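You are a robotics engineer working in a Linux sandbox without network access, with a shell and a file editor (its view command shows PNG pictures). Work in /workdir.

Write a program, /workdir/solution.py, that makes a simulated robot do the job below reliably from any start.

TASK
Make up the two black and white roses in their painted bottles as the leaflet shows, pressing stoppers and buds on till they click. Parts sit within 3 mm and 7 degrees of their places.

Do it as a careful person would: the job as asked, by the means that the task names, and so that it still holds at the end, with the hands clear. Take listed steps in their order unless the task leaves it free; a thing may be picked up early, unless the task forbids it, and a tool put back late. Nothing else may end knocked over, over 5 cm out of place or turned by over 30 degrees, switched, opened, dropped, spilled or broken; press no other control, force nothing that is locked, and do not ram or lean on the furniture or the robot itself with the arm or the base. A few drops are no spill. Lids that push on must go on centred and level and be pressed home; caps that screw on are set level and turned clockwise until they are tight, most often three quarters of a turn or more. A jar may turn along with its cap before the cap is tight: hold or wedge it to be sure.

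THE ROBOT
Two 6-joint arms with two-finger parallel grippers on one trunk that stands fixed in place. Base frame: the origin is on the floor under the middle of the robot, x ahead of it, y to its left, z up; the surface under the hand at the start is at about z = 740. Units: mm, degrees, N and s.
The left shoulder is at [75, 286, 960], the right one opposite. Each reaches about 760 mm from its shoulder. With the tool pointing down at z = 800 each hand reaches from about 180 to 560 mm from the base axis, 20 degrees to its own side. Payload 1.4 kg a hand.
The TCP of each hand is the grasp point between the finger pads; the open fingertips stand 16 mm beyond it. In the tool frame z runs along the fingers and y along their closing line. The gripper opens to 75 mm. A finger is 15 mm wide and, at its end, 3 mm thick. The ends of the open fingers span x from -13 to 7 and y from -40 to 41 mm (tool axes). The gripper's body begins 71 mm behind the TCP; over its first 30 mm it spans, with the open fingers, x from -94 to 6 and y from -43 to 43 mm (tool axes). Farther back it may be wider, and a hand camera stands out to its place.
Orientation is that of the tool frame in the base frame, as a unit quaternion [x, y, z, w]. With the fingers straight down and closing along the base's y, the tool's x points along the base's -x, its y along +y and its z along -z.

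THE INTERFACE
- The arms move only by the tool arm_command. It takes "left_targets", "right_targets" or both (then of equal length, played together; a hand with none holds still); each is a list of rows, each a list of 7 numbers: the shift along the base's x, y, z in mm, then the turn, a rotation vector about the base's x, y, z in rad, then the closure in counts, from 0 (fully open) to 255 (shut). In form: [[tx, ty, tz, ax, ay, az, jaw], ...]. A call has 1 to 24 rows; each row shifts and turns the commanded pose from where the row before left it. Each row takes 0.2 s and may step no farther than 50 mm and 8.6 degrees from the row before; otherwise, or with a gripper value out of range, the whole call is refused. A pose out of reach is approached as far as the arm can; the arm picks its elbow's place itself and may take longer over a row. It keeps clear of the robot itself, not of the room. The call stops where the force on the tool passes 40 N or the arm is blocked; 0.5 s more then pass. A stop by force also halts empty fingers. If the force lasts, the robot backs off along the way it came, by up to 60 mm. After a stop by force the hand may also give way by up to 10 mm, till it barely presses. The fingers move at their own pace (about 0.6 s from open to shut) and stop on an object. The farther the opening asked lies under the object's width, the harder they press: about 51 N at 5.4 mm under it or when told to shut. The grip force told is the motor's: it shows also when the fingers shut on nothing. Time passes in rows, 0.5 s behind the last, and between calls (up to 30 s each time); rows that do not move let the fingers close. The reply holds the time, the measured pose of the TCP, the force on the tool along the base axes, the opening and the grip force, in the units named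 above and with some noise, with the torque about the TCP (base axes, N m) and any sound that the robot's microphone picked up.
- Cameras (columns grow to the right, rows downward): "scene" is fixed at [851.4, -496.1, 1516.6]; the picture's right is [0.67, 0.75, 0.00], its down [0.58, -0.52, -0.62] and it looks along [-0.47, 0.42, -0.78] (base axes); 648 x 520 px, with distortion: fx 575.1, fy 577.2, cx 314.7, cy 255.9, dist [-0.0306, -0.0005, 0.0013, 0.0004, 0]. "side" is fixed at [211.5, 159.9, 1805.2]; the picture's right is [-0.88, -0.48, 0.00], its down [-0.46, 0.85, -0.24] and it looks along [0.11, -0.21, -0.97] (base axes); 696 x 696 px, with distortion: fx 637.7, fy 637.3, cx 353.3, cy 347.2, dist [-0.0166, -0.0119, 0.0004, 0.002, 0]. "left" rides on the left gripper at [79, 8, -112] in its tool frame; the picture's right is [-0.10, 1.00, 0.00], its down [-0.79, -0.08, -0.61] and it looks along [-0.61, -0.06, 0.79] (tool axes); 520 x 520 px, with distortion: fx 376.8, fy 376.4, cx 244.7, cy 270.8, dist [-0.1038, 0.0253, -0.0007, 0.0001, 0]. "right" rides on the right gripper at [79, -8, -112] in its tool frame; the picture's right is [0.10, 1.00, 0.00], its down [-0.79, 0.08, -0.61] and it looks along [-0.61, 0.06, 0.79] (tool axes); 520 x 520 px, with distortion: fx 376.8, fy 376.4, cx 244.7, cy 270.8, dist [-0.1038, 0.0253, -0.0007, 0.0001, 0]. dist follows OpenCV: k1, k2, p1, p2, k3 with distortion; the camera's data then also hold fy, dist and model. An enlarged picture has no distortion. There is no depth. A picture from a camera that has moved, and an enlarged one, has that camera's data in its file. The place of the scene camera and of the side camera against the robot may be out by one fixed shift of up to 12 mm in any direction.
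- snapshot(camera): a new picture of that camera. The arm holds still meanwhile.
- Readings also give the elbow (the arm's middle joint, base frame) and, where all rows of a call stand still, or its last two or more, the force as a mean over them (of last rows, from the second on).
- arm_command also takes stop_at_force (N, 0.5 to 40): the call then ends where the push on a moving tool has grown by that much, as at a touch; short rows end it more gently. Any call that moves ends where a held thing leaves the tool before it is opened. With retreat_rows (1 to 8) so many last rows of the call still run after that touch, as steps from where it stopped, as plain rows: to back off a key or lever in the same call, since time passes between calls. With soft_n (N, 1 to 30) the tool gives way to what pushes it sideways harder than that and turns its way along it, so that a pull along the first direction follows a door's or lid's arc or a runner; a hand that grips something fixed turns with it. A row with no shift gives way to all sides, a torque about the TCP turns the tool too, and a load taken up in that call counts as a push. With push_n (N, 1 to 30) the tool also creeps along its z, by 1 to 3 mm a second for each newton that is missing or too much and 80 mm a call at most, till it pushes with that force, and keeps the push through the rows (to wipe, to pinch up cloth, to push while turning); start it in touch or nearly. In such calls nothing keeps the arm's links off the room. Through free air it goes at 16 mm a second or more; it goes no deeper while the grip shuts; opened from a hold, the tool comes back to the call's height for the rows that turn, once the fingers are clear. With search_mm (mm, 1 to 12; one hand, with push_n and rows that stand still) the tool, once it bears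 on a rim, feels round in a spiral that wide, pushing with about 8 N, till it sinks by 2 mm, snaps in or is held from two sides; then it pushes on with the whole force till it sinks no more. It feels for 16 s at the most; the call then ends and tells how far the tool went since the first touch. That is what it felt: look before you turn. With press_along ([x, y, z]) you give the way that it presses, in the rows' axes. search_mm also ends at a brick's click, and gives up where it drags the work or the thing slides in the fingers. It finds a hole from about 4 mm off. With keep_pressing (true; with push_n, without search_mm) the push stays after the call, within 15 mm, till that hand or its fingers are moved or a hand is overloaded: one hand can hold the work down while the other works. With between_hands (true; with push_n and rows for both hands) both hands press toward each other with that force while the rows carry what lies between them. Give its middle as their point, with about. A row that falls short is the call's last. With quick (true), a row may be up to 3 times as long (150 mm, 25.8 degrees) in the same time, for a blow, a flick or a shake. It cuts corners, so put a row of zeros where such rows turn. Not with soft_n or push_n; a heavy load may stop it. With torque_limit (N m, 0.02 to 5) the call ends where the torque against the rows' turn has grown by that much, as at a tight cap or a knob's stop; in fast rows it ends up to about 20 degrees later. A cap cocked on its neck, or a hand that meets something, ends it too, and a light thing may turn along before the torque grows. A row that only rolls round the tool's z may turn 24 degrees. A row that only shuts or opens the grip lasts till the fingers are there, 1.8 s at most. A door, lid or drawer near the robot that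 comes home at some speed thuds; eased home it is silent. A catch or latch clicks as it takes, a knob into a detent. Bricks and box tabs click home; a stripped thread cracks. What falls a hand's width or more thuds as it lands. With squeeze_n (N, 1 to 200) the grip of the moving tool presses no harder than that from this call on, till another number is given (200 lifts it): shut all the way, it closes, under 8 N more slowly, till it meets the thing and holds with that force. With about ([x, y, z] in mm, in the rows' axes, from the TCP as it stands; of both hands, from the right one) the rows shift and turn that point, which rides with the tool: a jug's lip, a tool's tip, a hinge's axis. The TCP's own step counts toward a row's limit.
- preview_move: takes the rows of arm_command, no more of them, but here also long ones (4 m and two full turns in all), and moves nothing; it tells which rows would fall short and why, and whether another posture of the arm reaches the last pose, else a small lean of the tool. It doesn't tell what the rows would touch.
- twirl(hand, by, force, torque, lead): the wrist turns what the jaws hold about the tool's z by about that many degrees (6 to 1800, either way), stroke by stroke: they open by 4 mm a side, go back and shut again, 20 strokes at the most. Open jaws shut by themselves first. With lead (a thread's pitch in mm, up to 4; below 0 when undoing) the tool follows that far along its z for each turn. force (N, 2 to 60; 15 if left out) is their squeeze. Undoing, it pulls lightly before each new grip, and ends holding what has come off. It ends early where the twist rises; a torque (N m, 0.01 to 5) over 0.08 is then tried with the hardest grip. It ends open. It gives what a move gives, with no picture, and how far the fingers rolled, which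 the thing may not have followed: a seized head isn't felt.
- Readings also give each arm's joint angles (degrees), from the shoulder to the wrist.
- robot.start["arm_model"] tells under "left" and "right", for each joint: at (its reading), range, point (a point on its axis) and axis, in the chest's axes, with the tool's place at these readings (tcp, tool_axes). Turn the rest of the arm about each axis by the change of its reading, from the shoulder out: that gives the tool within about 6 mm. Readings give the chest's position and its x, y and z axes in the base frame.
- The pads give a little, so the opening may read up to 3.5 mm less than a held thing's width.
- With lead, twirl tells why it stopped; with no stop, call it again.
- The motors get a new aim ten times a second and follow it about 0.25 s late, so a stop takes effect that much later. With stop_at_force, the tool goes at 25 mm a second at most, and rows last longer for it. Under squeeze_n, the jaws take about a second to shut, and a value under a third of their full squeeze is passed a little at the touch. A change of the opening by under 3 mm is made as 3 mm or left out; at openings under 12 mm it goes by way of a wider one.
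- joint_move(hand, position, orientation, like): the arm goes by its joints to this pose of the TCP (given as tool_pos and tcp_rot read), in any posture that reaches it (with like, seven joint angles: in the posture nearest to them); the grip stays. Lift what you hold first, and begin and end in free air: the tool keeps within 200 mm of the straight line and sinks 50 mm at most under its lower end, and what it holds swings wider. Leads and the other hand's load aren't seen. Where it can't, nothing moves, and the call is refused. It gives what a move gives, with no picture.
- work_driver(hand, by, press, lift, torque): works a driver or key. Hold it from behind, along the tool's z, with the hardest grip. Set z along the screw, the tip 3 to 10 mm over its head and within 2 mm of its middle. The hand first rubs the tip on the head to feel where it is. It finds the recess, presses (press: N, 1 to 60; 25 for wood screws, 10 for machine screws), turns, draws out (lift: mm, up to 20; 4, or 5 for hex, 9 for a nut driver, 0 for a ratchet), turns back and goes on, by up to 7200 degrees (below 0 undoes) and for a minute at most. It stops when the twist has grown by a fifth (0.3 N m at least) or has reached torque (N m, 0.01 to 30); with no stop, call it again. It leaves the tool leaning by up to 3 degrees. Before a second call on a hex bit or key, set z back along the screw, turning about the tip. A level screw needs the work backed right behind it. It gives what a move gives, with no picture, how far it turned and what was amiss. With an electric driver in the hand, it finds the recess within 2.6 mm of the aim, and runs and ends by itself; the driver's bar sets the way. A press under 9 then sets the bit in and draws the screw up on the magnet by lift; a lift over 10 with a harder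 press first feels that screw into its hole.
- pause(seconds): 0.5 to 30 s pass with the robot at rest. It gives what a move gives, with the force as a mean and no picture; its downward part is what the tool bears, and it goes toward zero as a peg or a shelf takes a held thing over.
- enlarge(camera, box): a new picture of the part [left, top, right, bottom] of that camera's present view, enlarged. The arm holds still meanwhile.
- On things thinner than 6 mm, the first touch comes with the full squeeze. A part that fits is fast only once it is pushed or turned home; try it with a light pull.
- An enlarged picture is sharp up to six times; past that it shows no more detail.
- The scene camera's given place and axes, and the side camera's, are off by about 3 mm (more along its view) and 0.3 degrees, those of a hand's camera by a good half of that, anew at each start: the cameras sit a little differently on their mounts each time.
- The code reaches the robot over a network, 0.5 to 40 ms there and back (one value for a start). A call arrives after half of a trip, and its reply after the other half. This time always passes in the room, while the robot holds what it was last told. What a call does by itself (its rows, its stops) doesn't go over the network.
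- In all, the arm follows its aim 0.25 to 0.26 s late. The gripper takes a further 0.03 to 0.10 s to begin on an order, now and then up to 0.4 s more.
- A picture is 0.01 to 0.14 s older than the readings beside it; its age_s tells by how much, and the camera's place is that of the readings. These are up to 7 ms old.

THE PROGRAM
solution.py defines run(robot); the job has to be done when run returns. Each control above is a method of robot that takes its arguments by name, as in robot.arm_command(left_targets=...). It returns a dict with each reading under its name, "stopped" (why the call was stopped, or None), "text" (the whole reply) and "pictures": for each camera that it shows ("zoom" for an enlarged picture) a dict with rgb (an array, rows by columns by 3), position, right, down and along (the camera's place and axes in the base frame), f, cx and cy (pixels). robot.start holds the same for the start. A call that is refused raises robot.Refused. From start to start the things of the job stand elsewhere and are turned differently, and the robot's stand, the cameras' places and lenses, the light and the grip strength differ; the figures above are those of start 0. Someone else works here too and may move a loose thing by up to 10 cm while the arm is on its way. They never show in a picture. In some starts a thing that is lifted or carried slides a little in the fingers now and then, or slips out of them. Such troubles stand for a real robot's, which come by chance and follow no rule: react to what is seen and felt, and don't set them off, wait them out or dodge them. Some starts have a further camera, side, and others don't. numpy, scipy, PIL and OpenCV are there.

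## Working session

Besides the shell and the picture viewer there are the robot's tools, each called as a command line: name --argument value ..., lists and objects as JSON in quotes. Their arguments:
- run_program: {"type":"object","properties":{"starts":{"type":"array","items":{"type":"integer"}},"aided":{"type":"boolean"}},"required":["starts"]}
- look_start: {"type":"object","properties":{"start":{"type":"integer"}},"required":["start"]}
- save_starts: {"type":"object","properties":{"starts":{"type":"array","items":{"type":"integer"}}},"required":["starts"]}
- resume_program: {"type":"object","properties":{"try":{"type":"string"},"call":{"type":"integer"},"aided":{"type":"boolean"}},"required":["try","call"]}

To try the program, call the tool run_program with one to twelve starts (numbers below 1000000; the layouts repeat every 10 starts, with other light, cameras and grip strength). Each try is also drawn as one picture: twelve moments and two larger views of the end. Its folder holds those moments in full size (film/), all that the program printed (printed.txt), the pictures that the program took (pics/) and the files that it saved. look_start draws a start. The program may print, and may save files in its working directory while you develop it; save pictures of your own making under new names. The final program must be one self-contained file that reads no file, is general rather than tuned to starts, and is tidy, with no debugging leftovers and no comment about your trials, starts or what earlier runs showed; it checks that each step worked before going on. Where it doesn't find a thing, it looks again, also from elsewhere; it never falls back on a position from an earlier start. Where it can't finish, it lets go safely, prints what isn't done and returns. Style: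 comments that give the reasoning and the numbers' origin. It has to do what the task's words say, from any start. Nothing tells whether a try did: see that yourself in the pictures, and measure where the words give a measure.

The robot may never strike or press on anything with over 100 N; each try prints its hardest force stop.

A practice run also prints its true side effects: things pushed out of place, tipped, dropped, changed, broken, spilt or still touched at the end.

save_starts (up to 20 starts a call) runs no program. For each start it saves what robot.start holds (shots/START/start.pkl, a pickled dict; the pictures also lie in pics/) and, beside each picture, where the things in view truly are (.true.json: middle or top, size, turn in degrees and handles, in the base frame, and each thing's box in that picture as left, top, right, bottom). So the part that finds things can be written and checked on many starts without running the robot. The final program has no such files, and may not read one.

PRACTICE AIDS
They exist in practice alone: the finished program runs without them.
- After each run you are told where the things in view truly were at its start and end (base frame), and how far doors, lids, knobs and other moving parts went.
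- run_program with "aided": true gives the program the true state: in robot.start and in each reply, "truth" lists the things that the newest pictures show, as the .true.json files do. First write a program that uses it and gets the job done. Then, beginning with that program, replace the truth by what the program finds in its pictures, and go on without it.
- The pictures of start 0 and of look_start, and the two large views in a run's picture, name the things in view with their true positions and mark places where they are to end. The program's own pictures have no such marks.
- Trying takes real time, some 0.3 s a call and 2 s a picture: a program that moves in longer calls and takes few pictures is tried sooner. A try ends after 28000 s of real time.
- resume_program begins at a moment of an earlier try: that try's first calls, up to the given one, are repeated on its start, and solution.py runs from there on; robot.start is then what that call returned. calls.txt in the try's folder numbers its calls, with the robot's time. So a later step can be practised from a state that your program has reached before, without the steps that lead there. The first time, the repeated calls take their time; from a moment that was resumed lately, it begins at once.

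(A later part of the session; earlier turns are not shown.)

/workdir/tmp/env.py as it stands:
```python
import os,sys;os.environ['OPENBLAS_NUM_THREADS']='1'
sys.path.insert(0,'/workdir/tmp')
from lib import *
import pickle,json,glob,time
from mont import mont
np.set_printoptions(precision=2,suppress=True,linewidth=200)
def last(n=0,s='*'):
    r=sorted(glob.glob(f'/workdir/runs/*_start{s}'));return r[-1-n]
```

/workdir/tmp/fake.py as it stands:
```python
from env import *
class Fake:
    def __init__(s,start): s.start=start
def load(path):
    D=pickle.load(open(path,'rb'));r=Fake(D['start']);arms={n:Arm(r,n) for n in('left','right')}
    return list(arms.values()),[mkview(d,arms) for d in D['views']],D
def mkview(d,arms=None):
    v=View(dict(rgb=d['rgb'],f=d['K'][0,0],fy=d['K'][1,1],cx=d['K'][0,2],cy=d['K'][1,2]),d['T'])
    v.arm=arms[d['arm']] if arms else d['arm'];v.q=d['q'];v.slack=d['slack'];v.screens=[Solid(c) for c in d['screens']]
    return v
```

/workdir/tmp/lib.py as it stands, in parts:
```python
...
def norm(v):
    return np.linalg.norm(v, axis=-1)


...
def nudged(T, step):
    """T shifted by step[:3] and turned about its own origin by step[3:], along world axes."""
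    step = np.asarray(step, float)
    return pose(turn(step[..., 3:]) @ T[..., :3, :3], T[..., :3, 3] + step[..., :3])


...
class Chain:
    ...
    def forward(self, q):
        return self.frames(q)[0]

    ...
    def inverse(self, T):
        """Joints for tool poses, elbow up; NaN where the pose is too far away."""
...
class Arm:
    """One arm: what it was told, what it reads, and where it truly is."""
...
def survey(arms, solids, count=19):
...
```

run_program --starts '[20,21,22,23,24,25,26,27,28,29]' --aided true

```text
start 20: the program ran to its end; ended at 140 s after 87 calls; force stops 0; side effects: none; picture: runs/015_start20/film.png
truly, at the start (base frame, mm): bud bottle middle [638.0, 108.0, 792.0], turned 115.0 degrees; leaf sprig middle [563.0, 183.0, 763.0], turned -6.0 degrees; stem sleeve middle [609.0, -130.0, 754.0], turned -140.0 degrees; calyx middle [414.0, 149.0, 754.0], turned 61.0 degrees; large petal cup middle [412.0, -339.0, 762.0], turned 69.0 degrees; medium petal cup middle [303.0, 102.0, 762.0], turned 9.0 degrees; small petal cup middle [625.0, -328.0, 752.0], turned -91.0 degrees; bud bottle middle [633.0, -259.0, 787.0], turned 148.0 degrees; leaf sprig middle [292.0, -281.0, 763.0], turned -4.0 degrees; stem sleeve middle [269.0, 237.0, 754.0], turned 75.0 degrees; calyx middle [293.0, -129.0, 754.0], turned 60.0 degrees; large petal cup middle [379.0, 333.0, 762.0], turned 114.0 degrees; medium petal cup middle [486.0, -175.0, 762.0], turned -146.0 degrees; small petal cup middle [272.0, 49.0, 752.0], turned -76.0 degrees; name plate middle [545.0, -5.0, 772.0], turned -90.0 degrees; stopper stem middle [525.0, 235.0, 809.0], turned -90.0 degrees
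truly, at the end (base frame, mm): bud bottle middle [638.0, 108.0, 792.0], turned 115.0 degrees; leaf sprig middle [551.0, 187.0, 763.0], turned -10.0 degrees; stem sleeve middle [609.0, -130.0, 754.0], turned -140.0 degrees; calyx middle [400.0, 162.0, 754.0], turned 58.0 degrees; large petal cup middle [370.0, -325.0, 763.0], turned 66.0 degrees; medium petal cup middle [286.0, 122.0, 762.0], turned 6.0 degrees; small petal cup middle [625.0, -328.0, 752.0], turned -91.0 degrees; bud bottle middle [633.0, -259.0, 787.0], turned 148.0 degrees; leaf sprig middle [253.0, -260.0, 763.0], turned -7.0 degrees; stem sleeve middle [269.0, 237.0, 754.0], turned 75.0 degrees; calyx middle [263.0, -109.0, 754.0], turned 56.0 degrees; large petal cup middle [376.0, 348.0, 762.0], turned 111.0 degrees; medium petal cup middle [453.0, -166.0, 762.0], turned -149.0 degrees; small petal cup middle [252.0, 53.0, 752.0], turned -90.0 degrees; name plate middle [522.0, 1.0, 772.0], turned -93.0 degrees; stopper stem middle [516.0, 241.0, 809.0], turned -93.0 degrees

start 21: the program ran to its end; ended at 140 s after 80 calls; force stops 0; side effects: none; picture: runs/015_start21/film.png
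truly, at the start (base frame, mm): bud bottle middle [545.0, 95.0, 806.0], turned -104.0 degrees; leaf sprig middle [663.0, 256.0, 754.0], turned -12.0 degrees; stem sleeve middle [354.0, -97.0, 763.0], turned -175.0 degrees; calyx middle [491.0, 155.0, 754.0], turned 70.0 degrees; large petal cup middle [458.0, -286.0, 762.0], turned -72.0 degrees; medium petal cup middle [272.0, 288.0, 755.0], turned 156.0 degrees; small petal cup middle [571.0, -407.0, 752.0], turned -86.0 degrees; bud bottle middle [541.0, -67.0, 796.0], turned 180.0 degrees; leaf sprig middle [643.0, -368.0, 754.0], turned -28.0 degrees; stem sleeve middle [309.0, 114.0, 763.0], turned -137.0 degrees; calyx middle [520.0, -401.0, 745.0], turned -115.0 degrees; large petal cup middle [395.0, 330.0, 762.0], turned 93.0 degrees; medium petal cup middle [459.0, -175.0, 762.0], turned 100.0 degrees; small petal cup middle [409.0, 143.0, 761.0], turned 65.0 degrees; name plate middle [545.0, -5.0, 772.0], turned -90.0 degrees; stopper stem middle [525.0, 235.0, 809.0], turned -90.0 degrees
truly, at the end (base frame, mm): bud bottle middle [545.0, 95.0, 806.0], turned -104.0 degrees; leaf sprig middle [663.0, 256.0, 754.0], turned -12.0 degrees; stem sleeve middle [354.0, -97.0, 763.0], turned -175.0 degrees; calyx middle [491.0, 155.0, 754.0], turned 70.0 degrees; large petal cup middle [458.0, -286.0, 762.0], turned -72.0 degrees; medium petal cup middle [272.0, 288.0, 755.0], turned 156.0 degrees; small petal cup middle [571.0, -407.0, 752.0], turned -86.0 degrees; bud bottle middle [541.0, -67.0, 796.0], turned 180.0 degrees; leaf sprig middle [643.0, -368.0, 754.0], turned -28.0 degrees; stem sleeve middle [309.0, 114.0, 763.0], turned -137.0 degrees; calyx middle [520.0, -401.0, 745.0], turned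 -115.0 degrees; large petal cup middle [395.0, 330.0, 762.0], turned 93.0 degrees; medium petal cup middle [459.0, -175.0, 762.0], turned 100.0 degrees; small petal cup middle [409.0, 143.0, 761.0], turned 65.0 degrees; name plate middle [545.0, -5.0, 772.0], turned -90.0 degrees; stopper stem middle [525.0, 235.0, 809.0], turned -90.0 degrees

start 22: the program ran to its end; ended at 156 s after 82 calls; force stops 0; side effects: none; picture: runs/015_start22/film.png
truly, at the start (base frame, mm): bud bottle middle [664.0, 203.0, 763.0], turned -93.0 degrees; leaf sprig middle [521.0, 70.0, 763.0], turned 146.0 degrees; stem sleeve middle [479.0, -289.0, 763.0], turned 70.0 degrees; calyx middle [347.0, 195.0, 754.0], turned -78.0 degrees; large petal cup middle [514.0, -167.0, 762.0], turned 78.0 degrees; medium petal cup middle [488.0, 152.0, 762.0], turned 84.0 degrees; small petal cup middle [321.0, -157.0, 761.0], turned 120.0 degrees; bud bottle middle [639.0, -85.0, 778.0], turned 108.0 degrees; leaf sprig middle [334.0, -358.0, 763.0], turned -8.0 degrees; stem sleeve middle [315.0, 248.0, 763.0], turned -96.0 degrees; calyx middle [368.0, -285.0, 754.0], turned -17.0 degrees; large petal cup middle [289.0, 326.0, 762.0], turned -92.0 degrees; medium petal cup middle [638.0, -381.0, 753.0], turned 30.0 degrees; small petal cup middle [273.0, 91.0, 753.0], turned -99.0 degrees; name plate middle [545.0, -5.0, 772.0], turned -90.0 degrees; stopper stem middle [525.0, 235.0, 809.0], turned -90.0 degrees
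truly, at the end (base frame, mm): bud bottle middle [664.0, 203.0, 763.0], turned -93.0 degrees; leaf sprig middle [521.0, 70.0, 763.0], turned 146.0 degrees; stem sleeve middle [479.0, -289.0, 763.0], turned 70.0 degrees; calyx middle [347.0, 195.0, 754.0], turned -78.0 degrees; large petal cup middle [514.0, -167.0, 762.0], turned 78.0 degrees; medium petal cup middle [488.0, 152.0, 762.0], turned 84.0 degrees; small petal cup middle [321.0, -157.0, 761.0], turned 120.0 degrees; bud bottle middle [639.0, -85.0, 778.0], turned 108.0 degrees; leaf sprig middle [334.0, -358.0, 763.0], turned -8.0 degrees; stem sleeve middle [315.0, 248.0, 763.0], turned -96.0 degrees; calyx middle [368.0, -285.0, 754.0], turned -17.0 degrees; large petal cup middle [289.0, 326.0, 762.0], turned -92.0 degrees; medium petal cup middle [638.0, -381.0, 753.0], turned 30.0 degrees; small petal cup middle [273.0, 91.0, 753.0], turned -99.0 degrees; name plate middle [545.0, -5.0, 772.0], turned -90.0 degrees; stopper stem middle [525.0, 235.0, 809.0], turned -90.0 degrees

start 23: the program ran to its end; ended at 130 s after 82 calls; force stops 0; side effects: none; picture: runs/015_start23/film.png
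truly, at the start (base frame, mm): bud bottle middle [729.0, 295.0, 797.0], turned 47.0 degrees; leaf sprig middle [656.0, 160.0, 750.0], turned -101.0 degrees; stem sleeve middle [481.0, -232.0, 763.0], turned -77.0 degrees; calyx middle [437.0, 305.0, 754.0], turned 98.0 degrees; large petal cup middle [364.0, -278.0, 762.0], turned 42.0 degrees; medium petal cup middle [323.0, 348.0, 756.0], turned -73.0 degrees; small petal cup middle [379.0, -156.0, 761.0], turned 148.0 degrees; bud bottle middle [509.0, -181.0, 796.0], turned 30.0 degrees; leaf sprig middle [414.0, -210.0, 763.0], turned 7.0 degrees; stem sleeve middle [538.0, 230.0, 763.0], turned -112.0 degrees; calyx middle [341.0, -83.0, 754.0], turned 100.0 degrees; large petal cup middle [503.0, 345.0, 762.0], turned 10.0 degrees; medium petal cup middle [575.0, -45.0, 762.0], turned 166.0 degrees; small petal cup middle [319.0, 262.0, 752.0], turned -35.0 degrees; name plate middle [595.0, 45.0, 772.0], turned -90.0 degrees; stopper stem middle [575.0, 285.0, 809.0], turned -90.0 degrees
truly, at the end (base frame, mm): bud bottle middle [729.0, 295.0, 797.0], turned 47.0 degrees; leaf sprig middle [656.0, 160.0, 750.0], turned -101.0 degrees; stem sleeve middle [481.0, -232.0, 763.0], turned -77.0 degrees; calyx middle [437.0, 305.0, 754.0], turned 98.0 degrees; large petal cup middle [364.0, -278.0, 762.0], turned 42.0 degrees; medium petal cup middle [323.0, 348.0, 756.0], turned -73.0 degrees; small petal cup middle [379.0, -156.0, 761.0], turned 148.0 degrees; bud bottle middle [509.0, -181.0, 796.0], turned 30.0 degrees; leaf sprig middle [414.0, -210.0, 763.0], turned 7.0 degrees; stem sleeve middle [538.0, 230.0, 763.0], turned -112.0 degrees; calyx middle [341.0, -83.0, 754.0], turned 100.0 degrees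; large petal cup middle [503.0, 345.0, 762.0], turned 10.0 degrees; medium petal cup middle [575.0, -45.0, 762.0], turned 166.0 degrees; small petal cup middle [319.0, 262.0, 752.0], turned -35.0 degrees; name plate middle [595.0, 45.0, 772.0], turned -90.0 degrees; stopper stem middle [575.0, 285.0, 809.0], turned -90.0 degrees

start 24: the program ran to its end; ended at 125 s after 84 calls; force stops 0; side effects: none; picture: runs/015_start24/film.png
truly, at the start (base frame, mm): bud bottle middle [500.0, 270.0, 806.0], turned 3.0 degrees; leaf sprig middle [564.0, 5.0, 763.0], turned -6.0 degrees; stem sleeve middle [550.0, -209.0, 763.0], turned -79.0 degrees; calyx middle [440.0, 134.0, 754.0], turned -172.0 degrees; large petal cup middle [311.0, -154.0, 762.0], turned -21.0 degrees; medium petal cup middle [312.0, 57.0, 762.0], turned -65.0 degrees; small petal cup middle [510.0, -158.0, 761.0], turned -19.0 degrees; bud bottle middle [497.0, -222.0, 796.0], turned -150.0 degrees; leaf sprig middle [540.0, -407.0, 763.0], turned -151.0 degrees; stem sleeve middle [343.0, -46.0, 763.0], turned 129.0 degrees; calyx middle [458.0, -284.0, 754.0], turned 117.0 degrees; large petal cup middle [405.0, 214.0, 762.0], turned 87.0 degrees; medium petal cup middle [389.0, -214.0, 762.0], turned -114.0 degrees; small petal cup middle [298.0, 281.0, 761.0], turned 58.0 degrees; name plate middle [545.0, -55.0, 772.0], turned -90.0 degrees; stopper stem middle [525.0, 185.0, 809.0], turned -90.0 degrees
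truly, at the end (base frame, mm): bud bottle middle [500.0, 270.0, 806.0], turned 3.0 degrees; leaf sprig middle [564.0, 5.0, 763.0], turned -6.0 degrees; stem sleeve middle [550.0, -209.0, 763.0], turned -79.0 degrees; calyx middle [440.0, 134.0, 754.0], turned -172.0 degrees; large petal cup middle [311.0, -154.0, 762.0], turned -21.0 degrees; medium petal cup middle [312.0, 57.0, 762.0], turned -65.0 degrees; small petal cup middle [510.0, -158.0, 761.0], turned -19.0 degrees; bud bottle middle [497.0, -222.0, 796.0], turned -150.0 degrees; leaf sprig middle [540.0, -407.0, 763.0], turned -151.0 degrees; stem sleeve middle [343.0, -46.0, 763.0], turned 129.0 degrees; calyx middle [458.0, -284.0, 754.0], turned 117.0 degrees; large petal cup middle [405.0, 214.0, 762.0], turned 87.0 degrees; medium petal cup middle [389.0, -214.0, 762.0], turned -114.0 degrees; small petal cup middle [298.0, 281.0, 761.0], turned 58.0 degrees; name plate middle [545.0, -55.0, 772.0], turned -90.0 degrees; stopper stem middle [525.0, 185.0, 809.0], turned -90.0 degrees

start 25: the program ran to its end; ended at 127 s after 81 calls; force stops 0; side effects: none; picture: runs/015_start25/film.png
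truly, at the start (base frame, mm): bud bottle middle [592.0, 108.0, 806.0], turned -98.0 degrees; leaf sprig middle [618.0, 322.0, 763.0], turned -95.0 degrees; stem sleeve middle [627.0, -186.0, 763.0], turned 165.0 degrees; calyx middle [526.0, 286.0, 754.0], turned -56.0 degrees; large petal cup middle [380.0, -61.0, 762.0], turned -146.0 degrees; medium petal cup middle [322.0, 215.0, 755.0], turned -82.0 degrees; small petal cup middle [357.0, -146.0, 761.0], turned -34.0 degrees; bud bottle middle [519.0, -145.0, 796.0], turned 111.0 degrees; leaf sprig middle [612.0, -334.0, 755.0], turned -86.0 degrees; stem sleeve middle [321.0, 272.0, 746.0], turned -90.0 degrees; calyx middle [680.0, -239.0, 745.0], turned 127.0 degrees; large petal cup middle [315.0, 67.0, 754.0], turned 122.0 degrees; medium petal cup middle [520.0, -281.0, 762.0], turned 56.0 degrees; small petal cup middle [445.0, 306.0, 761.0], turned 20.0 degrees; name plate middle [595.0, 45.0, 772.0], turned -90.0 degrees; stopper stem middle [575.0, 285.0, 809.0], turned -90.0 degrees
truly, at the end (base frame, mm): bud bottle middle [592.0, 108.0, 806.0], turned -98.0 degrees; leaf sprig middle [618.0, 322.0, 763.0], turned -95.0 degrees; stem sleeve middle [627.0, -186.0, 763.0], turned 165.0 degrees; calyx middle [526.0, 286.0, 754.0], turned -56.0 degrees; large petal cup middle [380.0, -61.0, 762.0], turned -146.0 degrees; medium petal cup middle [322.0, 215.0, 755.0], turned -82.0 degrees; small petal cup middle [357.0, -146.0, 761.0], turned -34.0 degrees; bud bottle middle [519.0, -145.0, 796.0], turned 111.0 degrees; leaf sprig middle [612.0, -334.0, 755.0], turned -86.0 degrees; stem sleeve middle [321.0, 272.0, 746.0], turned -90.0 degrees; calyx middle [680.0, -239.0, 745.0], turned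 127.0 degrees; large petal cup middle [315.0, 67.0, 754.0], turned 122.0 degrees; medium petal cup middle [520.0, -281.0, 762.0], turned 56.0 degrees; small petal cup middle [445.0, 306.0, 761.0], turned 20.0 degrees; name plate middle [595.0, 45.0, 772.0], turned -90.0 degrees; stopper stem middle [575.0, 285.0, 809.0], turned -90.0 degrees

start 26: the program ran to its end; ended at 166 s after 93 calls; force stops 0; side effects: none; picture: runs/015_start26/film.png
truly, at the start (base frame, mm): bud bottle middle [518.0, 114.0, 806.0], turned 82.0 degrees; leaf sprig middle [573.0, 282.0, 763.0], turned -83.0 degrees; stem sleeve middle [364.0, -334.0, 763.0], turned 148.0 degrees; calyx middle [370.0, 119.0, 754.0], turned 60.0 degrees; large petal cup middle [440.0, -195.0, 762.0], turned 143.0 degrees; medium petal cup middle [460.0, 238.0, 762.0], turned -129.0 degrees; small petal cup middle [501.0, -407.0, 752.0], turned 24.0 degrees; bud bottle middle [566.0, -122.0, 796.0], turned 117.0 degrees; leaf sprig middle [392.0, -133.0, 763.0], turned -2.0 degrees; stem sleeve middle [473.0, 184.0, 763.0], turned -25.0 degrees; calyx middle [404.0, -281.0, 754.0], turned 30.0 degrees; large petal cup middle [295.0, 219.0, 762.0], turned 73.0 degrees; medium petal cup middle [643.0, -270.0, 753.0], turned -178.0 degrees; small petal cup middle [273.0, 85.0, 753.0], turned 143.0 degrees; name plate middle [545.0, -5.0, 772.0], turned -90.0 degrees; stopper stem middle [525.0, 235.0, 809.0], turned -90.0 degrees
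truly, at the end (base frame, mm): bud bottle middle [518.0, 114.0, 806.0], turned 82.0 degrees; leaf sprig middle [573.0, 282.0, 763.0], turned -83.0 degrees; stem sleeve middle [364.0, -334.0, 763.0], turned 148.0 degrees; calyx middle [370.0, 119.0, 754.0], turned 60.0 degrees; large petal cup middle [440.0, -195.0, 762.0], turned 143.0 degrees; medium petal cup middle [460.0, 238.0, 762.0], turned -129.0 degrees; small petal cup middle [501.0, -407.0, 752.0], turned 24.0 degrees; bud bottle middle [566.0, -122.0, 796.0], turned 117.0 degrees; leaf sprig middle [392.0, -133.0, 763.0], turned -2.0 degrees; stem sleeve middle [473.0, 184.0, 763.0], turned -25.0 degrees; calyx middle [404.0, -281.0, 754.0], turned 30.0 degrees; large petal cup middle [295.0, 219.0, 762.0], turned 73.0 degrees; medium petal cup middle [643.0, -270.0, 753.0], turned -178.0 degrees; small petal cup middle [273.0, 85.0, 753.0], turned 143.0 degrees; name plate middle [545.0, -5.0, 772.0], turned -90.0 degrees; stopper stem middle [525.0, 235.0, 809.0], turned -90.0 degrees

start 27: the program ran to its end; ended at 145 s after 86 calls; force stops 0; side effects: none; picture: runs/015_start27/film.png
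truly, at the start (base frame, mm): bud bottle middle [574.0, 47.0, 806.0], turned 179.0 degrees; leaf sprig middle [596.0, 228.0, 755.0], turned -177.0 degrees; stem sleeve middle [406.0, -203.0, 763.0], turned -9.0 degrees; calyx middle [265.0, 135.0, 745.0], turned -1.0 degrees; large petal cup middle [344.0, -335.0, 762.0], turned 136.0 degrees; medium petal cup middle [369.0, 183.0, 762.0], turned 17.0 degrees; small petal cup middle [526.0, -128.0, 761.0], turned 125.0 degrees; bud bottle middle [525.0, -215.0, 796.0], turned -90.0 degrees; leaf sprig middle [645.0, -407.0, 754.0], turned -39.0 degrees; stem sleeve middle [485.0, 230.0, 763.0], turned 119.0 degrees; calyx middle [327.0, -168.0, 754.0], turned 37.0 degrees; large petal cup middle [430.0, 265.0, 762.0], turned -90.0 degrees; medium petal cup middle [598.0, -265.0, 756.0], turned -115.0 degrees; small petal cup middle [294.0, -25.0, 761.0], turned -54.0 degrees; name plate middle [545.0, -55.0, 772.0], turned -90.0 degrees; stopper stem middle [525.0, 185.0, 809.0], turned -90.0 degrees
truly, at the end (base frame, mm): bud bottle middle [574.0, 47.0, 806.0], turned 179.0 degrees; leaf sprig middle [596.0, 228.0, 755.0], turned -177.0 degrees; stem sleeve middle [406.0, -203.0, 763.0], turned -9.0 degrees; calyx middle [265.0, 135.0, 745.0], turned -1.0 degrees; large petal cup middle [344.0, -335.0, 762.0], turned 136.0 degrees; medium petal cup middle [369.0, 183.0, 762.0], turned 17.0 degrees; small petal cup middle [526.0, -128.0, 761.0], turned 125.0 degrees; bud bottle middle [525.0, -215.0, 796.0], turned -90.0 degrees; leaf sprig middle [645.0, -407.0, 754.0], turned -39.0 degrees; stem sleeve middle [485.0, 230.0, 763.0], turned 119.0 degrees; calyx middle [327.0, -168.0, 754.0], turned 37.0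 degrees; large petal cup middle [430.0, 265.0, 762.0], turned -90.0 degrees; medium petal cup middle [598.0, -265.0, 756.0], turned -115.0 degrees; small petal cup middle [294.0, -25.0, 761.0], turned -54.0 degrees; name plate middle [545.0, -55.0, 772.0], turned -90.0 degrees; stopper stem middle [525.0, 185.0, 809.0], turned -90.0 degrees

start 28: the program ran to its end; ended at 142 s after 82 calls; force stops 0; side effects: none; picture: runs/015_start28/film.png
truly, at the start (base frame, mm): bud bottle middle [646.0, 162.0, 784.0], turned 122.0 degrees; leaf sprig middle [525.0, 365.0, 763.0], turned 0.0 degrees; stem sleeve middle [616.0, -232.0, 754.0], turned 163.0 degrees; calyx middle [276.0, 129.0, 748.0], turned 107.0 degrees; large petal cup middle [426.0, -245.0, 762.0], turned -127.0 degrees; medium petal cup middle [468.0, 281.0, 762.0], turned 160.0 degrees; small petal cup middle [496.0, -145.0, 761.0], turned -115.0 degrees; bud bottle middle [408.0, -97.0, 796.0], turned -137.0 degrees; leaf sprig middle [299.0, -180.0, 763.0], turned 152.0 degrees; stem sleeve middle [296.0, 276.0, 763.0], turned -51.0 degrees; calyx middle [581.0, -360.0, 745.0], turned -173.0 degrees; large petal cup middle [367.0, 300.0, 762.0], turned -116.0 degrees; medium petal cup middle [597.0, -93.0, 755.0], turned 144.0 degrees; small petal cup middle [343.0, 156.0, 761.0], turned 116.0 degrees; name plate middle [545.0, 45.0, 772.0], turned -90.0 degrees; stopper stem middle [525.0, 285.0, 809.0], turned -90.0 degrees
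truly, at the end (base frame, mm): bud bottle middle [646.0, 162.0, 784.0], turned 122.0 degrees; leaf sprig middle [525.0, 365.0, 763.0], turned 0.0 degrees; stem sleeve middle [616.0, -232.0, 754.0], turned 163.0 degrees; calyx middle [276.0, 129.0, 748.0], turned 107.0 degrees; large petal cup middle [426.0, -245.0, 762.0], turned -127.0 degrees; medium petal cup middle [468.0, 281.0, 762.0], turned 160.0 degrees; small petal cup middle [496.0, -145.0, 761.0], turned -115.0 degrees; bud bottle middle [408.0, -97.0, 796.0], turned -137.0 degrees; leaf sprig middle [299.0, -180.0, 763.0], turned 152.0 degrees; stem sleeve middle [296.0, 276.0, 763.0], turned -51.0 degrees; calyx middle [581.0, -360.0, 745.0], turned -173.0 degrees; large petal cup middle [367.0, 300.0, 762.0], turned -116.0 degrees; medium petal cup middle [597.0, -93.0, 755.0], turned 144.0 degrees; small petal cup middle [343.0, 156.0, 761.0], turned 116.0 degrees; name plate middle [545.0, 45.0, 772.0], turned -90.0 degrees; stopper stem middle [525.0, 285.0, 809.0], turned -90.0 degrees

start 29: the program ran to its end; ended at 123 s after 92 calls; force stops 1, the hardest at 40 N; side effects: none; picture: runs/015_start29/film.png
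truly, at the start (base frame, mm): bud bottle middle [587.0, 47.0, 806.0], turned -117.0 degrees; leaf sprig middle [657.0, 254.0, 754.0], turned -143.0 degrees; stem sleeve middle [385.0, -168.0, 763.0], turned 111.0 degrees; calyx middle [489.0, 122.0, 754.0], turned -89.0 degrees; large petal cup middle [352.0, -231.0, 762.0], turned 95.0 degrees; medium petal cup middle [388.0, 58.0, 762.0], turned -103.0 degrees; small petal cup middle [341.0, -374.0, 761.0], turned 145.0 degrees; bud bottle middle [517.0, -319.0, 796.0], turned 110.0 degrees; leaf sprig middle [488.0, -235.0, 763.0], turned 152.0 degrees; stem sleeve middle [380.0, -3.0, 763.0], turned 125.0 degrees; calyx middle [402.0, -309.0, 754.0], turned 127.0 degrees; large petal cup middle [392.0, 242.0, 762.0], turned 65.0 degrees; medium petal cup middle [667.0, -399.0, 753.0], turned 29.0 degrees; small petal cup middle [434.0, 136.0, 761.0], turned 90.0 degrees; name plate middle [595.0, -55.0, 772.0], turned -90.0 degrees; stopper stem middle [575.0, 185.0, 809.0], turned -90.0 degrees
truly, at the end (base frame, mm): bud bottle middle [587.0, 47.0, 806.0], turned -117.0 degrees; leaf sprig middle [657.0, 254.0, 754.0], turned -143.0 degrees; stem sleeve middle [385.0, -168.0, 763.0], turned 111.0 degrees; calyx middle [489.0, 122.0, 754.0], turned -89.0 degrees; large petal cup middle [352.0, -231.0, 762.0], turned 95.0 degrees; medium petal cup middle [388.0, 58.0, 762.0], turned -103.0 degrees; small petal cup middle [341.0, -374.0, 761.0], turned 145.0 degrees; bud bottle middle [517.0, -319.0, 796.0], turned 110.0 degrees; leaf sprig middle [488.0, -235.0, 763.0], turned 152.0 degrees; stem sleeve middle [380.0, -3.0, 763.0], turned 125.0 degrees; calyx middle [402.0, -309.0, 754.0], turned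 127.0 degrees; large petal cup middle [392.0, 242.0, 762.0], turned 65.0 degrees; medium petal cup middle [667.0, -399.0, 753.0], turned 29.0 degrees; small petal cup middle [434.0, 136.0, 761.0], turned 90.0 degrees; name plate middle [595.0, -55.0, 772.0], turned -90.0 degrees; stopper stem middle [575.0, 185.0, 809.0], turned -90.0 degrees
```

```bash
ls /workdir/runs
```

```text
002_start2
003_start0
004_start6
005_start6
006_start6
007_start1
007_start14
007_start6
008_start6
009_start6
010_start0
010_start6
011_start6
012_start6
013_start6
014_start1
015_start20
015_start21
015_start22
015_start23
015_start24
015_start25
015_start26
015_start27
015_start28
015_start29
```

```bash
cd /workdir/tmp && cat > t.py <<'E'
from fake import *
for s in range(20,30):
    D=pickle.load(open(f'/workdir/runs/015_start{s}/survey.pkl','rb'))
    t0=0;npic=0;seen={}
    for i,(n,k,r) in enumerate(D['log']):
        npic+=n=='snapshot'
        if n=='arm_command':
            side='left' if 'left_targets' in k else 'right';rows=len(k[side+'_targets'])
            if r['stopped'] or r['clock']-t0>rows*.2+3.5 or 'sound' in r['text'].lower() and 0: print(s,i,npic,side,rows,round(r['clock']-t0,1),r['stopped'],r[side+'_tool_pos'],r[side+'_joint angles'],r[side+'_contact_force'])
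        t0=r['clock']
        if s==20:
            for t in r.get('truth') or []:
                if t['name']=='name plate' and tuple(t['centre']) not in seen: seen[tuple(t['centre'])]=1;print('   plate',i,npic,r['clock'],t['centre'])
print(D['log'][3][2]['text'])
E
python3 t.py
```

```text
   plate 0 0 1.8 [545.0, -5.0, 772.0]Traceback (most recent call last):
  File "/workdir/tmp/t.py", line 10, in <module>
    t0=r['clock']
       ~^^^^^^^^^
KeyError: 'clock'
```

View /workdir/runs/015_start20/film.png

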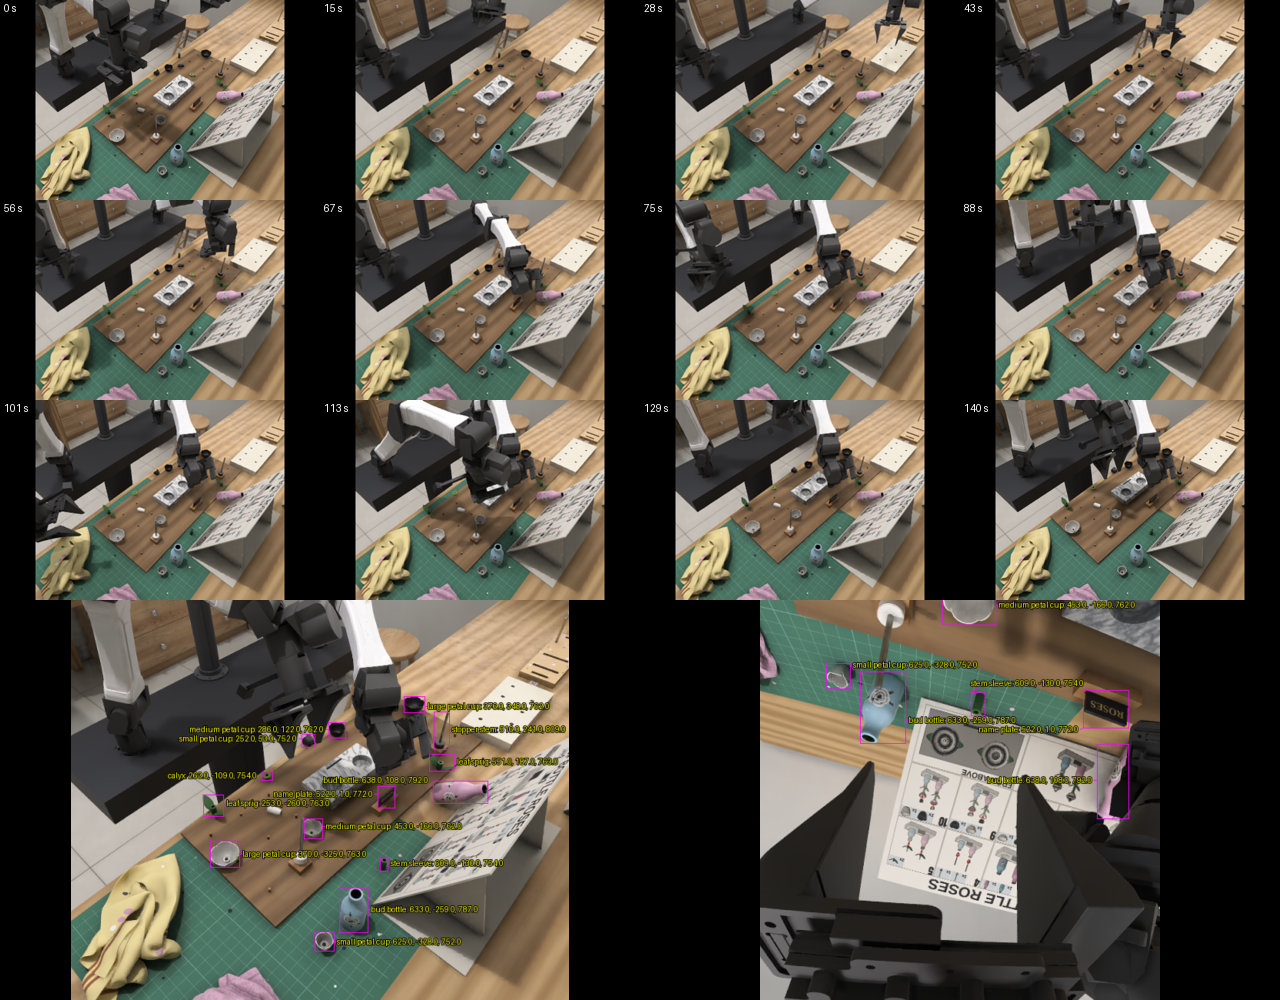

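```bash
cd /workdir/tmp && cat > t.py <<'E'
from fake import *
for s in range(20,30):
    D=pickle.load(open(f'/workdir/runs/015_start{s}/survey.pkl','rb'))
    t0=0;npic=0;seen={};r=Fake(D['start'])
    told={n:Arm(r,n).ideal.forward(Arm(r,n).q) for n in('left','right')};bad=0
    for i,(n,k,r) in enumerate(D['log']):
        npic+=n=='snapshot'
        if n=='arm_command':
            side='left' if 'left_targets' in k else 'right';rows=k[side+'_targets']
            for w in rows: told[side]=nudged(told[side],np.r_[w[:3],np.degrees(w[3:6])])
            e=norm(told[side][:3,3]-r[side+'_tool_pos'])
            if (r['stopped'] or r['clock']-t0>len(rows)*.2+3.5 or e>35) and bad<4: bad+=1;print(s,i,npic,side,len(rows),round(r['clock']-t0,1),'off',e.round(),r['stopped'],r[side+'_tool_pos'],r[side+'_joint angles'],r[side+'_contact_force'],r['text'][:0])
            t0=r['clock']
            if s==20:
              for t in r.get('truth') or []:
                if t['name']=='name plate' and tuple(t['centre']) not in seen: seen[tuple(t['centre'])]=1;print('   plate',i,npic,r['clock'],t['centre'],r['left_tool_pos'],r['right_tool_pos'])
print(D['log'][3][2]['text'])
E
python3 t.py
```

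```text
   plate 0 0 1.8 [545.0, -5.0, 772.0] [289.0, 415.8, 970.1] [292.6, -428.6, 1044.8]
20 31 15 left 21 2.6 off 121.0 None [519.8, 165.0, 939.3] [26.1, 54.7, 0.0, 37.4, 81.8, 109.3, -39.1] [-9.1, 5.4, -3.5] 
20 33 16 left 24 0.7 off 220.0 None [521.9, 164.5, 938.0] [26.0, 55.1, 0.0, 36.9, 81.7, 108.9, -39.8] [-10.8, 6.6, -4.5] 
20 34 16 left 5 1.6 off 218.0 None [485.1, 161.6, 924.2] [28.7, 52.0, 0.0, 46.8, 83.3, 109.1, -43.3] [7.5, -4.3, 1.2] 
20 36 17 left 24 0.9 off 156.0 None [526.0, 175.8, 929.7] [24.5, 56.3, 0.0, 36.6, 81.4, 109.0, -38.4] [-10.6, 6.1, -5.3] 
   plate 75 34 121.3 [528.0, -1.0, 772.0] [485.0, 131.4, 829.4] [566.0, -133.7, 904.8]
   plate 76 34 122.5 [522.0, 0.0, 772.0] [485.0, 131.4, 829.5] [558.0, -129.9, 902.8]
   plate 79 35 128.8 [522.0, 1.0, 772.0] [484.9, 131.7, 829.7] [346.0, -26.7, 1061.2]
22 27 13 left 11 2.8 off 42.0 None [572.5, 37.7, 937.1] [30.3, 58.2, 0.0, 30.6, 73.2, 86.4, -106.6] [-10.2, 6.0, -4.1] 
22 35 16 left 15 3.6 off 47.0 None [568.7, 421.1, 934.9] [-21.1, 57.8, 0.0, 31.7, 73.9, 73.9, 34.8] [-7.1, -3.0, -4.2] 
23 31 15 left 16 0.9 off 243.0 None [455.1, 265.4, 982.9] [23.8, 39.9, 0.0, 65.0, 87.1, 127.7, -49.9] [-7.3, 3.2, -1.6] 
23 33 16 left 24 0.7 off 303.0 None [455.5, 267.1, 982.3] [23.6, 40.0, 0.0, 64.8, 87.1, 127.8, -49.5] [-2.9, 1.3, 0.2] 
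23 34 16 left 4 1.3 off 304.0 None [456.0, 268.0, 983.1] [23.6, 40.1, 0.0, 64.8, 87.1, 128.2, -49.1] [-5.3, 2.9, -0.6] 
23 36 17 left 24 0.8 off 157.0 None [457.7, 279.0, 981.0] [21.9, 40.6, 0.0, 64.3, 87.2, 128.2, -48.5] [-7.1, 4.1, -2.5] 
24 29 14 left 14 0.7 off 238.0 None [449.9, 263.2, 977.9] [25.5, 40.2, 0.0, 68.2, 87.3, 130.7, -52.2] [-7.0, 4.7, -2.1] 
24 31 15 left 24 0.8 off 281.0 None [450.3, 264.8, 978.3] [25.3, 40.2, 0.0, 68.2, 87.4, 130.9, -52.2] [-6.2, 3.6, -0.8] 
24 32 15 left 4 1.3 off 282.0 None [450.4, 264.8, 978.4] [25.3, 40.2, 0.0, 68.1, 87.4, 130.9, -52.2] [-5.8, 3.4, -1.2] 
24 34 16 left 24 0.8 off 201.0 None [452.0, 264.2, 977.1] [25.3, 40.8, 0.0, 67.4, 87.5, 130.9, -52.1] [-5.8, 5.0, -1.3] 
25 31 15 left 21 2.6 off 135.0 None [498.5, 173.6, 941.6] [26.3, 54.6, 0.0, 37.6, 87.4, 109.4, -37.9] [-9.0, 5.6, -2.4] 
25 33 16 left 24 0.7 off 214.0 None [498.2, 173.3, 939.8] [26.2, 54.7, 0.0, 37.7, 87.4, 109.0, -38.6] [-8.1, 5.2, -2.5] 
25 34 16 left 5 1.5 off 216.0 None [484.1, 159.2, 924.2] [29.0, 51.7, 0.0, 47.2, 82.9, 109.0, -42.4] [8.1, -5.7, 2.0] 
25 36 17 left 24 1.1 off 136.0 None [503.5, 180.0, 935.6] [25.1, 55.7, 0.0, 36.7, 87.0, 109.0, -37.0] [-7.9, 4.3, -2.9] 
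26 30 14 left 13 2.0 off 62.0 None [512.5, 365.3, 981.6] [-4.2, 47.9, 0.0, 35.7, 87.1, 92.3, -35.0] [-6.9, -1.2, -3.5] 
26 32 15 left 18 1.7 off 127.0 None [533.7, 320.7, 1007.3] [-6.6, 48.6, 0.0, 28.6, 87.2, 69.8, -34.3] [-5.1, -1.0, -2.6] 
26 34 16 left 24 3.2 off 188.0 None [424.6, 220.3, 1067.9] [2.1, 24.0, 0.0, 57.0, 86.7, 71.4, 18.1] [-6.3, -0.2, -3.7] 
26 35 16 left 9 0.9 off 244.0 None [416.8, 204.2, 1064.9] [6.1, 23.9, 0.0, 57.1, 87.2, 73.7, 14.8] [1.5, 0.9, 1.4] 
27 30 14 left 13 1.8 off 60.0 None [509.3, 363.3, 979.0] [-4.2, 47.8, 0.0, 36.6, 87.3, 91.9, -34.7] [-9.1, -1.5, -3.1] 
27 32 15 left 18 1.8 off 134.0 None [525.5, 321.5, 1007.0] [-7.1, 46.9, 0.0, 32.0, 86.8, 69.3, -33.0] [-3.4, -1.1, -0.1] 
27 34 16 left 24 3.1 off 191.0 None [414.2, 224.8, 1067.0] [0.4, 22.3, 0.0, 60.3, 87.1, 69.4, 20.2] [-5.9, -0.5, -3.7] 
27 35 16 left 9 1.1 off 245.0 None [407.2, 208.3, 1062.3] [4.5, 22.2, 0.0, 60.7, 87.1, 71.9, 17.0] [4.1, -0.1, 1.8] 
28 30 14 left 13 2.0 off 49.0 None [537.5, 380.0, 968.7] [-4.3, 50.1, 0.0, 35.8, 80.5, 96.9, -32.7] [-10.4, -1.0, -5.4] 
28 32 15 left 18 1.7 off 68.0 None [595.6, 355.8, 994.3] [-7.3, 55.7, 0.0, 20.2, 77.0, 77.6, -32.8] [-4.7, -1.5, -4.6] 
28 34 16 left 24 1.0 off 318.0 None [597.3, 357.5, 984.3] [-7.8, 55.8, 0.0, 22.5, 74.9, 77.2, -29.0] [-18.7, -4.1, -12.5] 
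28 35 16 left 10 2.5 off 296.0 None [457.6, 269.6, 975.4] [8.4, 24.8, 0.0, 74.7, 70.7, 87.4, -54.0] [6.2, -0.7, 2.4] 
29 31 15 left 21 2.7 off 110.0 None [529.8, 154.9, 938.0] [26.3, 55.7, 0.0, 35.4, 80.4, 107.4, -43.0] [-10.6, 5.3, -4.9] 
29 33 16 left 24 0.9 off 233.0 None [530.3, 156.7, 937.4] [26.0, 56.1, 0.0, 34.8, 80.7, 107.2, -42.1] [-1.8, 0.3, -0.7] 
29 34 16 left 4 1.4 off 233.0 None [529.6, 156.7, 936.9] [26.0, 56.1, 0.0, 34.9, 80.8, 107.2, -41.7] [1.0, -0.1, -0.6] 
29 36 17 left 24 0.7 off 126.0 None [529.2, 158.4, 936.0] [25.8, 55.8, 0.0, 35.6, 80.4, 107.2, -40.9] [-9.0, 5.6, -4.0] 
clock: 8.0
left_tool_pos: [497.2, 307.1, 942.4]
left_tcp_rot: [-0.426, 0.865, -0.262, 0.043]
left_contact_force: [-4.5, -1.2, -0.4]
left_mean force: [-5.23, -2.0, -0.73]
left_torque: [0.01, 0.06, 0.02]
left_finger_gap: 74.9
left_finger_force: 0.1
left_joint angles: [-14.8, 33.1, 0.0, 77.6, 57.4, 61.4, 40.8]
left_elbow: [218.8, 342.1, 1180.9]
right_tool_pos: [290.4, -429.4, 1044.3]
right_tcp_rot: [0.003, 0.991, -0.056, 0.12]
right_contact_force: [4.4, -0.9, 3.3]
right_mean force: [3.4, -1.14, 3.01]
right_torque: [0.0, 0.08, -0.05]
right_finger_gap: 74.9
right_finger_force: 0.1
right_joint angles: [-25.3, -5.4, 0.0, 94.5, 75.7, 90.0, -25.0]
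right_elbow: [55.0, -298.0, 1223.2]
left joints allow a turn about the tool's z of: [160.0, -70.0]
chest position: [-0.1, 0.1, 960.1]
chest axes: [[1.0, 0.0, 0.0], [0.0, 1.0, 0.0], [0.0, 0.0, 1.0]]
```

```bash
cd /workdir/tmp && cat > t.py <<'E'
from fake import *
for s,ii in ((20,(31,)),(22,(27,35)),(23,(29,31)),(26,(30,)),(29,(31,))):
    D=pickle.load(open(f'/workdir/runs/015_start{s}/survey.pkl','rb'))
    r=Fake(D['start']);a=Arm(r,'left');told=a.ideal.forward(a.q)
    for i,(n,k,r) in enumerate(D['log']):
        if n=='arm_command' and 'left_targets' in k:
            Q=[]
            for w in k['left_targets']: told=nudged(told,np.r_[w[:3],np.degrees(w[3:6])]);Q.append(np.r_[a.ideal.inverse(told),told[:3,3]])
            if i in ii:
                print(s,i,[l for l in r['text'].split('\n') if not l.startswith(('left_','right_','chest','clock'))],[k for k in r if not k.startswith(('left_','right_'))]);print(np.array(Q)[::2].round(1)[-8:]);print(r['left_joint angles'])
E
python3 t.py
```

```text
20 31 ['left hand out of reach, approached as far as the arm can: row 10 (row 10: joint 4 at its end (1 is at the shoulder); short by 10.0 mm and 3.0 degrees)', "left joints allow a turn about the tool's z of: [70.0, 0.0]"] ['stopped', 'text', 'clock', 'left hand out of reach, approached as far as the arm can', "left joints allow a turn about the tool's z of", 'chest position', 'chest axes', 'truth']
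[[  26.    45.6   56.7   83.6  116.6  -49.2  475.1  213.4  947.5]
 [  27.1   48.3   51.3   83.3  110.5  -60.8  491.5  185.5  939.1]
 [  28.1   51.    45.9   83.   104.4  -72.4  506.8  154.7  931.7]
 [  29.1   53.7   40.5   82.7   98.3  -83.9  520.2  120.9  926.1]
 [  30.1   56.4   35.2   82.4   92.2  -95.5  531.2   84.6  923. ]
 [  31.1   59.    29.9   82.1   86.1 -107.1  538.9   46.4  922.9]
 [  31.1   59.    29.9   82.1   86.1 -107.1  538.9   46.4  922.9]
 [  31.1   59.    29.9   82.1   86.1 -107.1  538.9   46.4  922.9]]
[26.1, 54.7, 0.0, 37.4, 81.8, 109.3, -39.1]
22 27 ["left joints allow a turn about the tool's z of: [10.0, 0.0]"] ['stopped', 'text', 'clock', "left joints allow a turn about the tool's z of", 'chest position', 'chest axes', 'truth']
[[  56.5   37.7   62.6   81.3  108.3 -111.7  380.5  -19.5  964.4]
 [  47.8   44.8   51.7   81.9  100.9 -109.7  433.9   -5.4  950. ]
 [  39.1   51.9   40.8   82.6   93.4 -107.8  487.    19.4  935.7]
 [  30.4   59.    29.9   83.2   86.  -105.8  537.1   55.1  921.9]
 [  30.4   59.    29.9   83.2   86.  -105.8  537.1   55.1  921.9]
 [  30.4   59.    29.9   83.2   86.  -105.8  537.1   55.1  921.9]]
[30.3, 58.2, 0.0, 30.6, 73.2, 86.4, -106.6]
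22 35 ["left joints allow a turn about the tool's z of: [10.0, -80.0]"] ['stopped', 'text', 'clock', "left joints allow a turn about the tool's z of", 'chest position', 'chest axes', 'truth']
[[  7.3  42.6  55.9  83.   87.4  -8.  456.5 247.6 937.9]
 [  1.6  45.5  51.3  83.3  84.5   0.7 473.4 271.8 936.4]
 [ -4.1  48.3  46.7  83.7  81.7   9.4 489.5 299.2 935.6]
 [ -9.8  51.1  42.1  84.1  78.8  18.1 504.2 330.  935.6]
 [-15.4  54.   37.4  84.4  75.9  26.8 516.8 364.3 936.4]
 [-21.1  56.8  32.8  84.8  73.1  35.5 526.3 402.2 938. ]
 [-21.1  56.8  32.8  84.8  73.1  35.5 526.3 402.2 938. ]
 [-21.1  56.8  32.8  84.8  73.1  35.5 526.3 402.2 938. ]]
[-21.1, 57.8, 0.0, 31.7, 73.9, 73.9, 34.8]
23 29 ["left joints allow a turn about the tool's z of: [60.0, 0.0]"] ['stopped', 'text', 'clock', "left joints allow a turn about the tool's z of", 'chest position', 'chest axes', 'truth']
[[-12.3  -5.1 120.   43.   86.  -96.5 385.4 403.5 950.9]
 [ -1.6   7.1 106.6  54.6  97.9 -84.2 401.9 375.9 949.6]
 [  9.   19.4  93.1  66.3 109.8 -71.8 418.6 340.  954.3]
 [ 19.7  31.6  79.7  77.9 121.7 -59.5 434.8 293.1 962.5]
 [ 25.   37.7  73.   83.7 127.7 -53.3 441.7 265.  966.8]
 [ 25.   37.7  73.   83.7 127.7 -53.3 441.7 265.  966.8]]
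[23.9, 39.7, 0.0, 65.8, 87.1, 127.7, -50.0]
23 31 ['left hand out of reach, approached as far as the arm can: row 1 (row 1: joint 4 at its end (1 is at the shoulder); short by 16.0 mm and 4.0 degrees)', "left joints allow a turn about the tool's z of: [70.0, 0.0]"] ['stopped', 'text', 'clock', 'left hand out of reach, approached as far as the arm can', "left joints allow a turn about the tool's z of", 'chest position', 'chest axes', 'truth']
[[  24.4   40.7   64.9   86.6  127.1  -50.5  456.5  260.1  976. ]
 [  25.6   44.1   58.3   85.9  119.6  -60.8  475.9  228.7  960.9]
 [  26.9   47.6   51.7   85.2  112.1  -71.   494.3  193.5  947.1]
 [  28.1   51.1   45.1   84.5  104.7  -81.2  510.8  154.7  935.7]
 [  29.3   54.5   38.4   83.8   97.2  -91.5  524.8  112.7  927.5]
 [  30.6   58.    31.7   83.2   89.7 -101.7  535.3   68.2  923.4]
 [  31.2   59.8   28.3   82.9   86.  -106.8  539.    45.4  923. ]
 [  31.2   59.8   28.3   82.9   86.  -106.8  539.    45.4  923. ]]
[23.8, 39.9, 0.0, 65.0, 87.1, 127.7, -49.9]
26 30 ['left hand out of reach, approached as far as the arm can: row 6 (row 6: joint 4 at its end (1 is at the shoulder); short by 17.0 mm and 7.0 degrees)', "left joints allow a turn about the tool's z of: [80.0, 0.0]"] ['stopped', 'text', 'clock', 'left hand out of reach, approached as far as the arm can', "left joints allow a turn about the tool's z of", 'chest position', 'chest axes', 'truth']
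[[ -3.3  24.2  77.6  67.7  85.4 -82.9 476.7 353.9 969.4]
 [ -3.2  29.1  69.1  71.5  86.7 -69.5 485.3 355.8 974.2]
 [ -3.2  35.1  61.1  74.6  92.5 -58.5 493.8 369.4 969.7]
 [ -3.2  42.4  53.8  77.2 102.7 -49.8 501.8 394.5 957.9]
 [ -3.2  49.6  46.4  79.7 112.9 -41.2 508.2 417.  947.3]
 [ -3.2  49.6  46.4  79.7 112.9 -41.2 508.2 417.  947.3]
 [ -3.2  49.6  46.4  79.7 112.9 -41.2 508.2 417.  947.3]]
[-4.2, 47.9, 0.0, 35.7, 87.1, 92.3, -35.0]
29 31 ['left hand out of reach, approached as far as the arm can: row 11 (row 11: joint 4 at its end (1 is at the shoulder); short by 19.0 mm and 7.0 degrees)', "left joints allow a turn about the tool's z of: [70.0, 0.0]"] ['stopped', 'text', 'clock', 'left hand out of reach, approached as far as the arm can', "left joints allow a turn about the tool's z of", 'chest position', 'chest axes', 'truth']
[[  26.1   45.8   56.4   83.9  116.5  -49.6  475.2  212.9  947.5]
 [  27.1   48.5   50.9   83.6  110.4  -61.   491.7  185.   939. ]
 [  28.1   51.3   45.4   83.3  104.3  -72.5  507.   154.1  931.6]
 [  29.1   54.    39.9   83.1   98.2  -84.   520.6  120.3  926. ]
 [  30.1   56.8   34.4   82.8   92.2  -95.4  531.5   84.1  922.8]
 [  31.2   59.5   29.    82.5   86.1 -106.9  539.2   46.   922.8]
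 [  31.2   59.5   29.    82.5   86.1 -106.9  539.2   46.   922.8]
 [  31.2   59.5   29.    82.5   86.1 -106.9  539.2   46.   922.8]]
[26.3, 55.7, 0.0, 35.4, 80.4, 107.4, -43.0]
```

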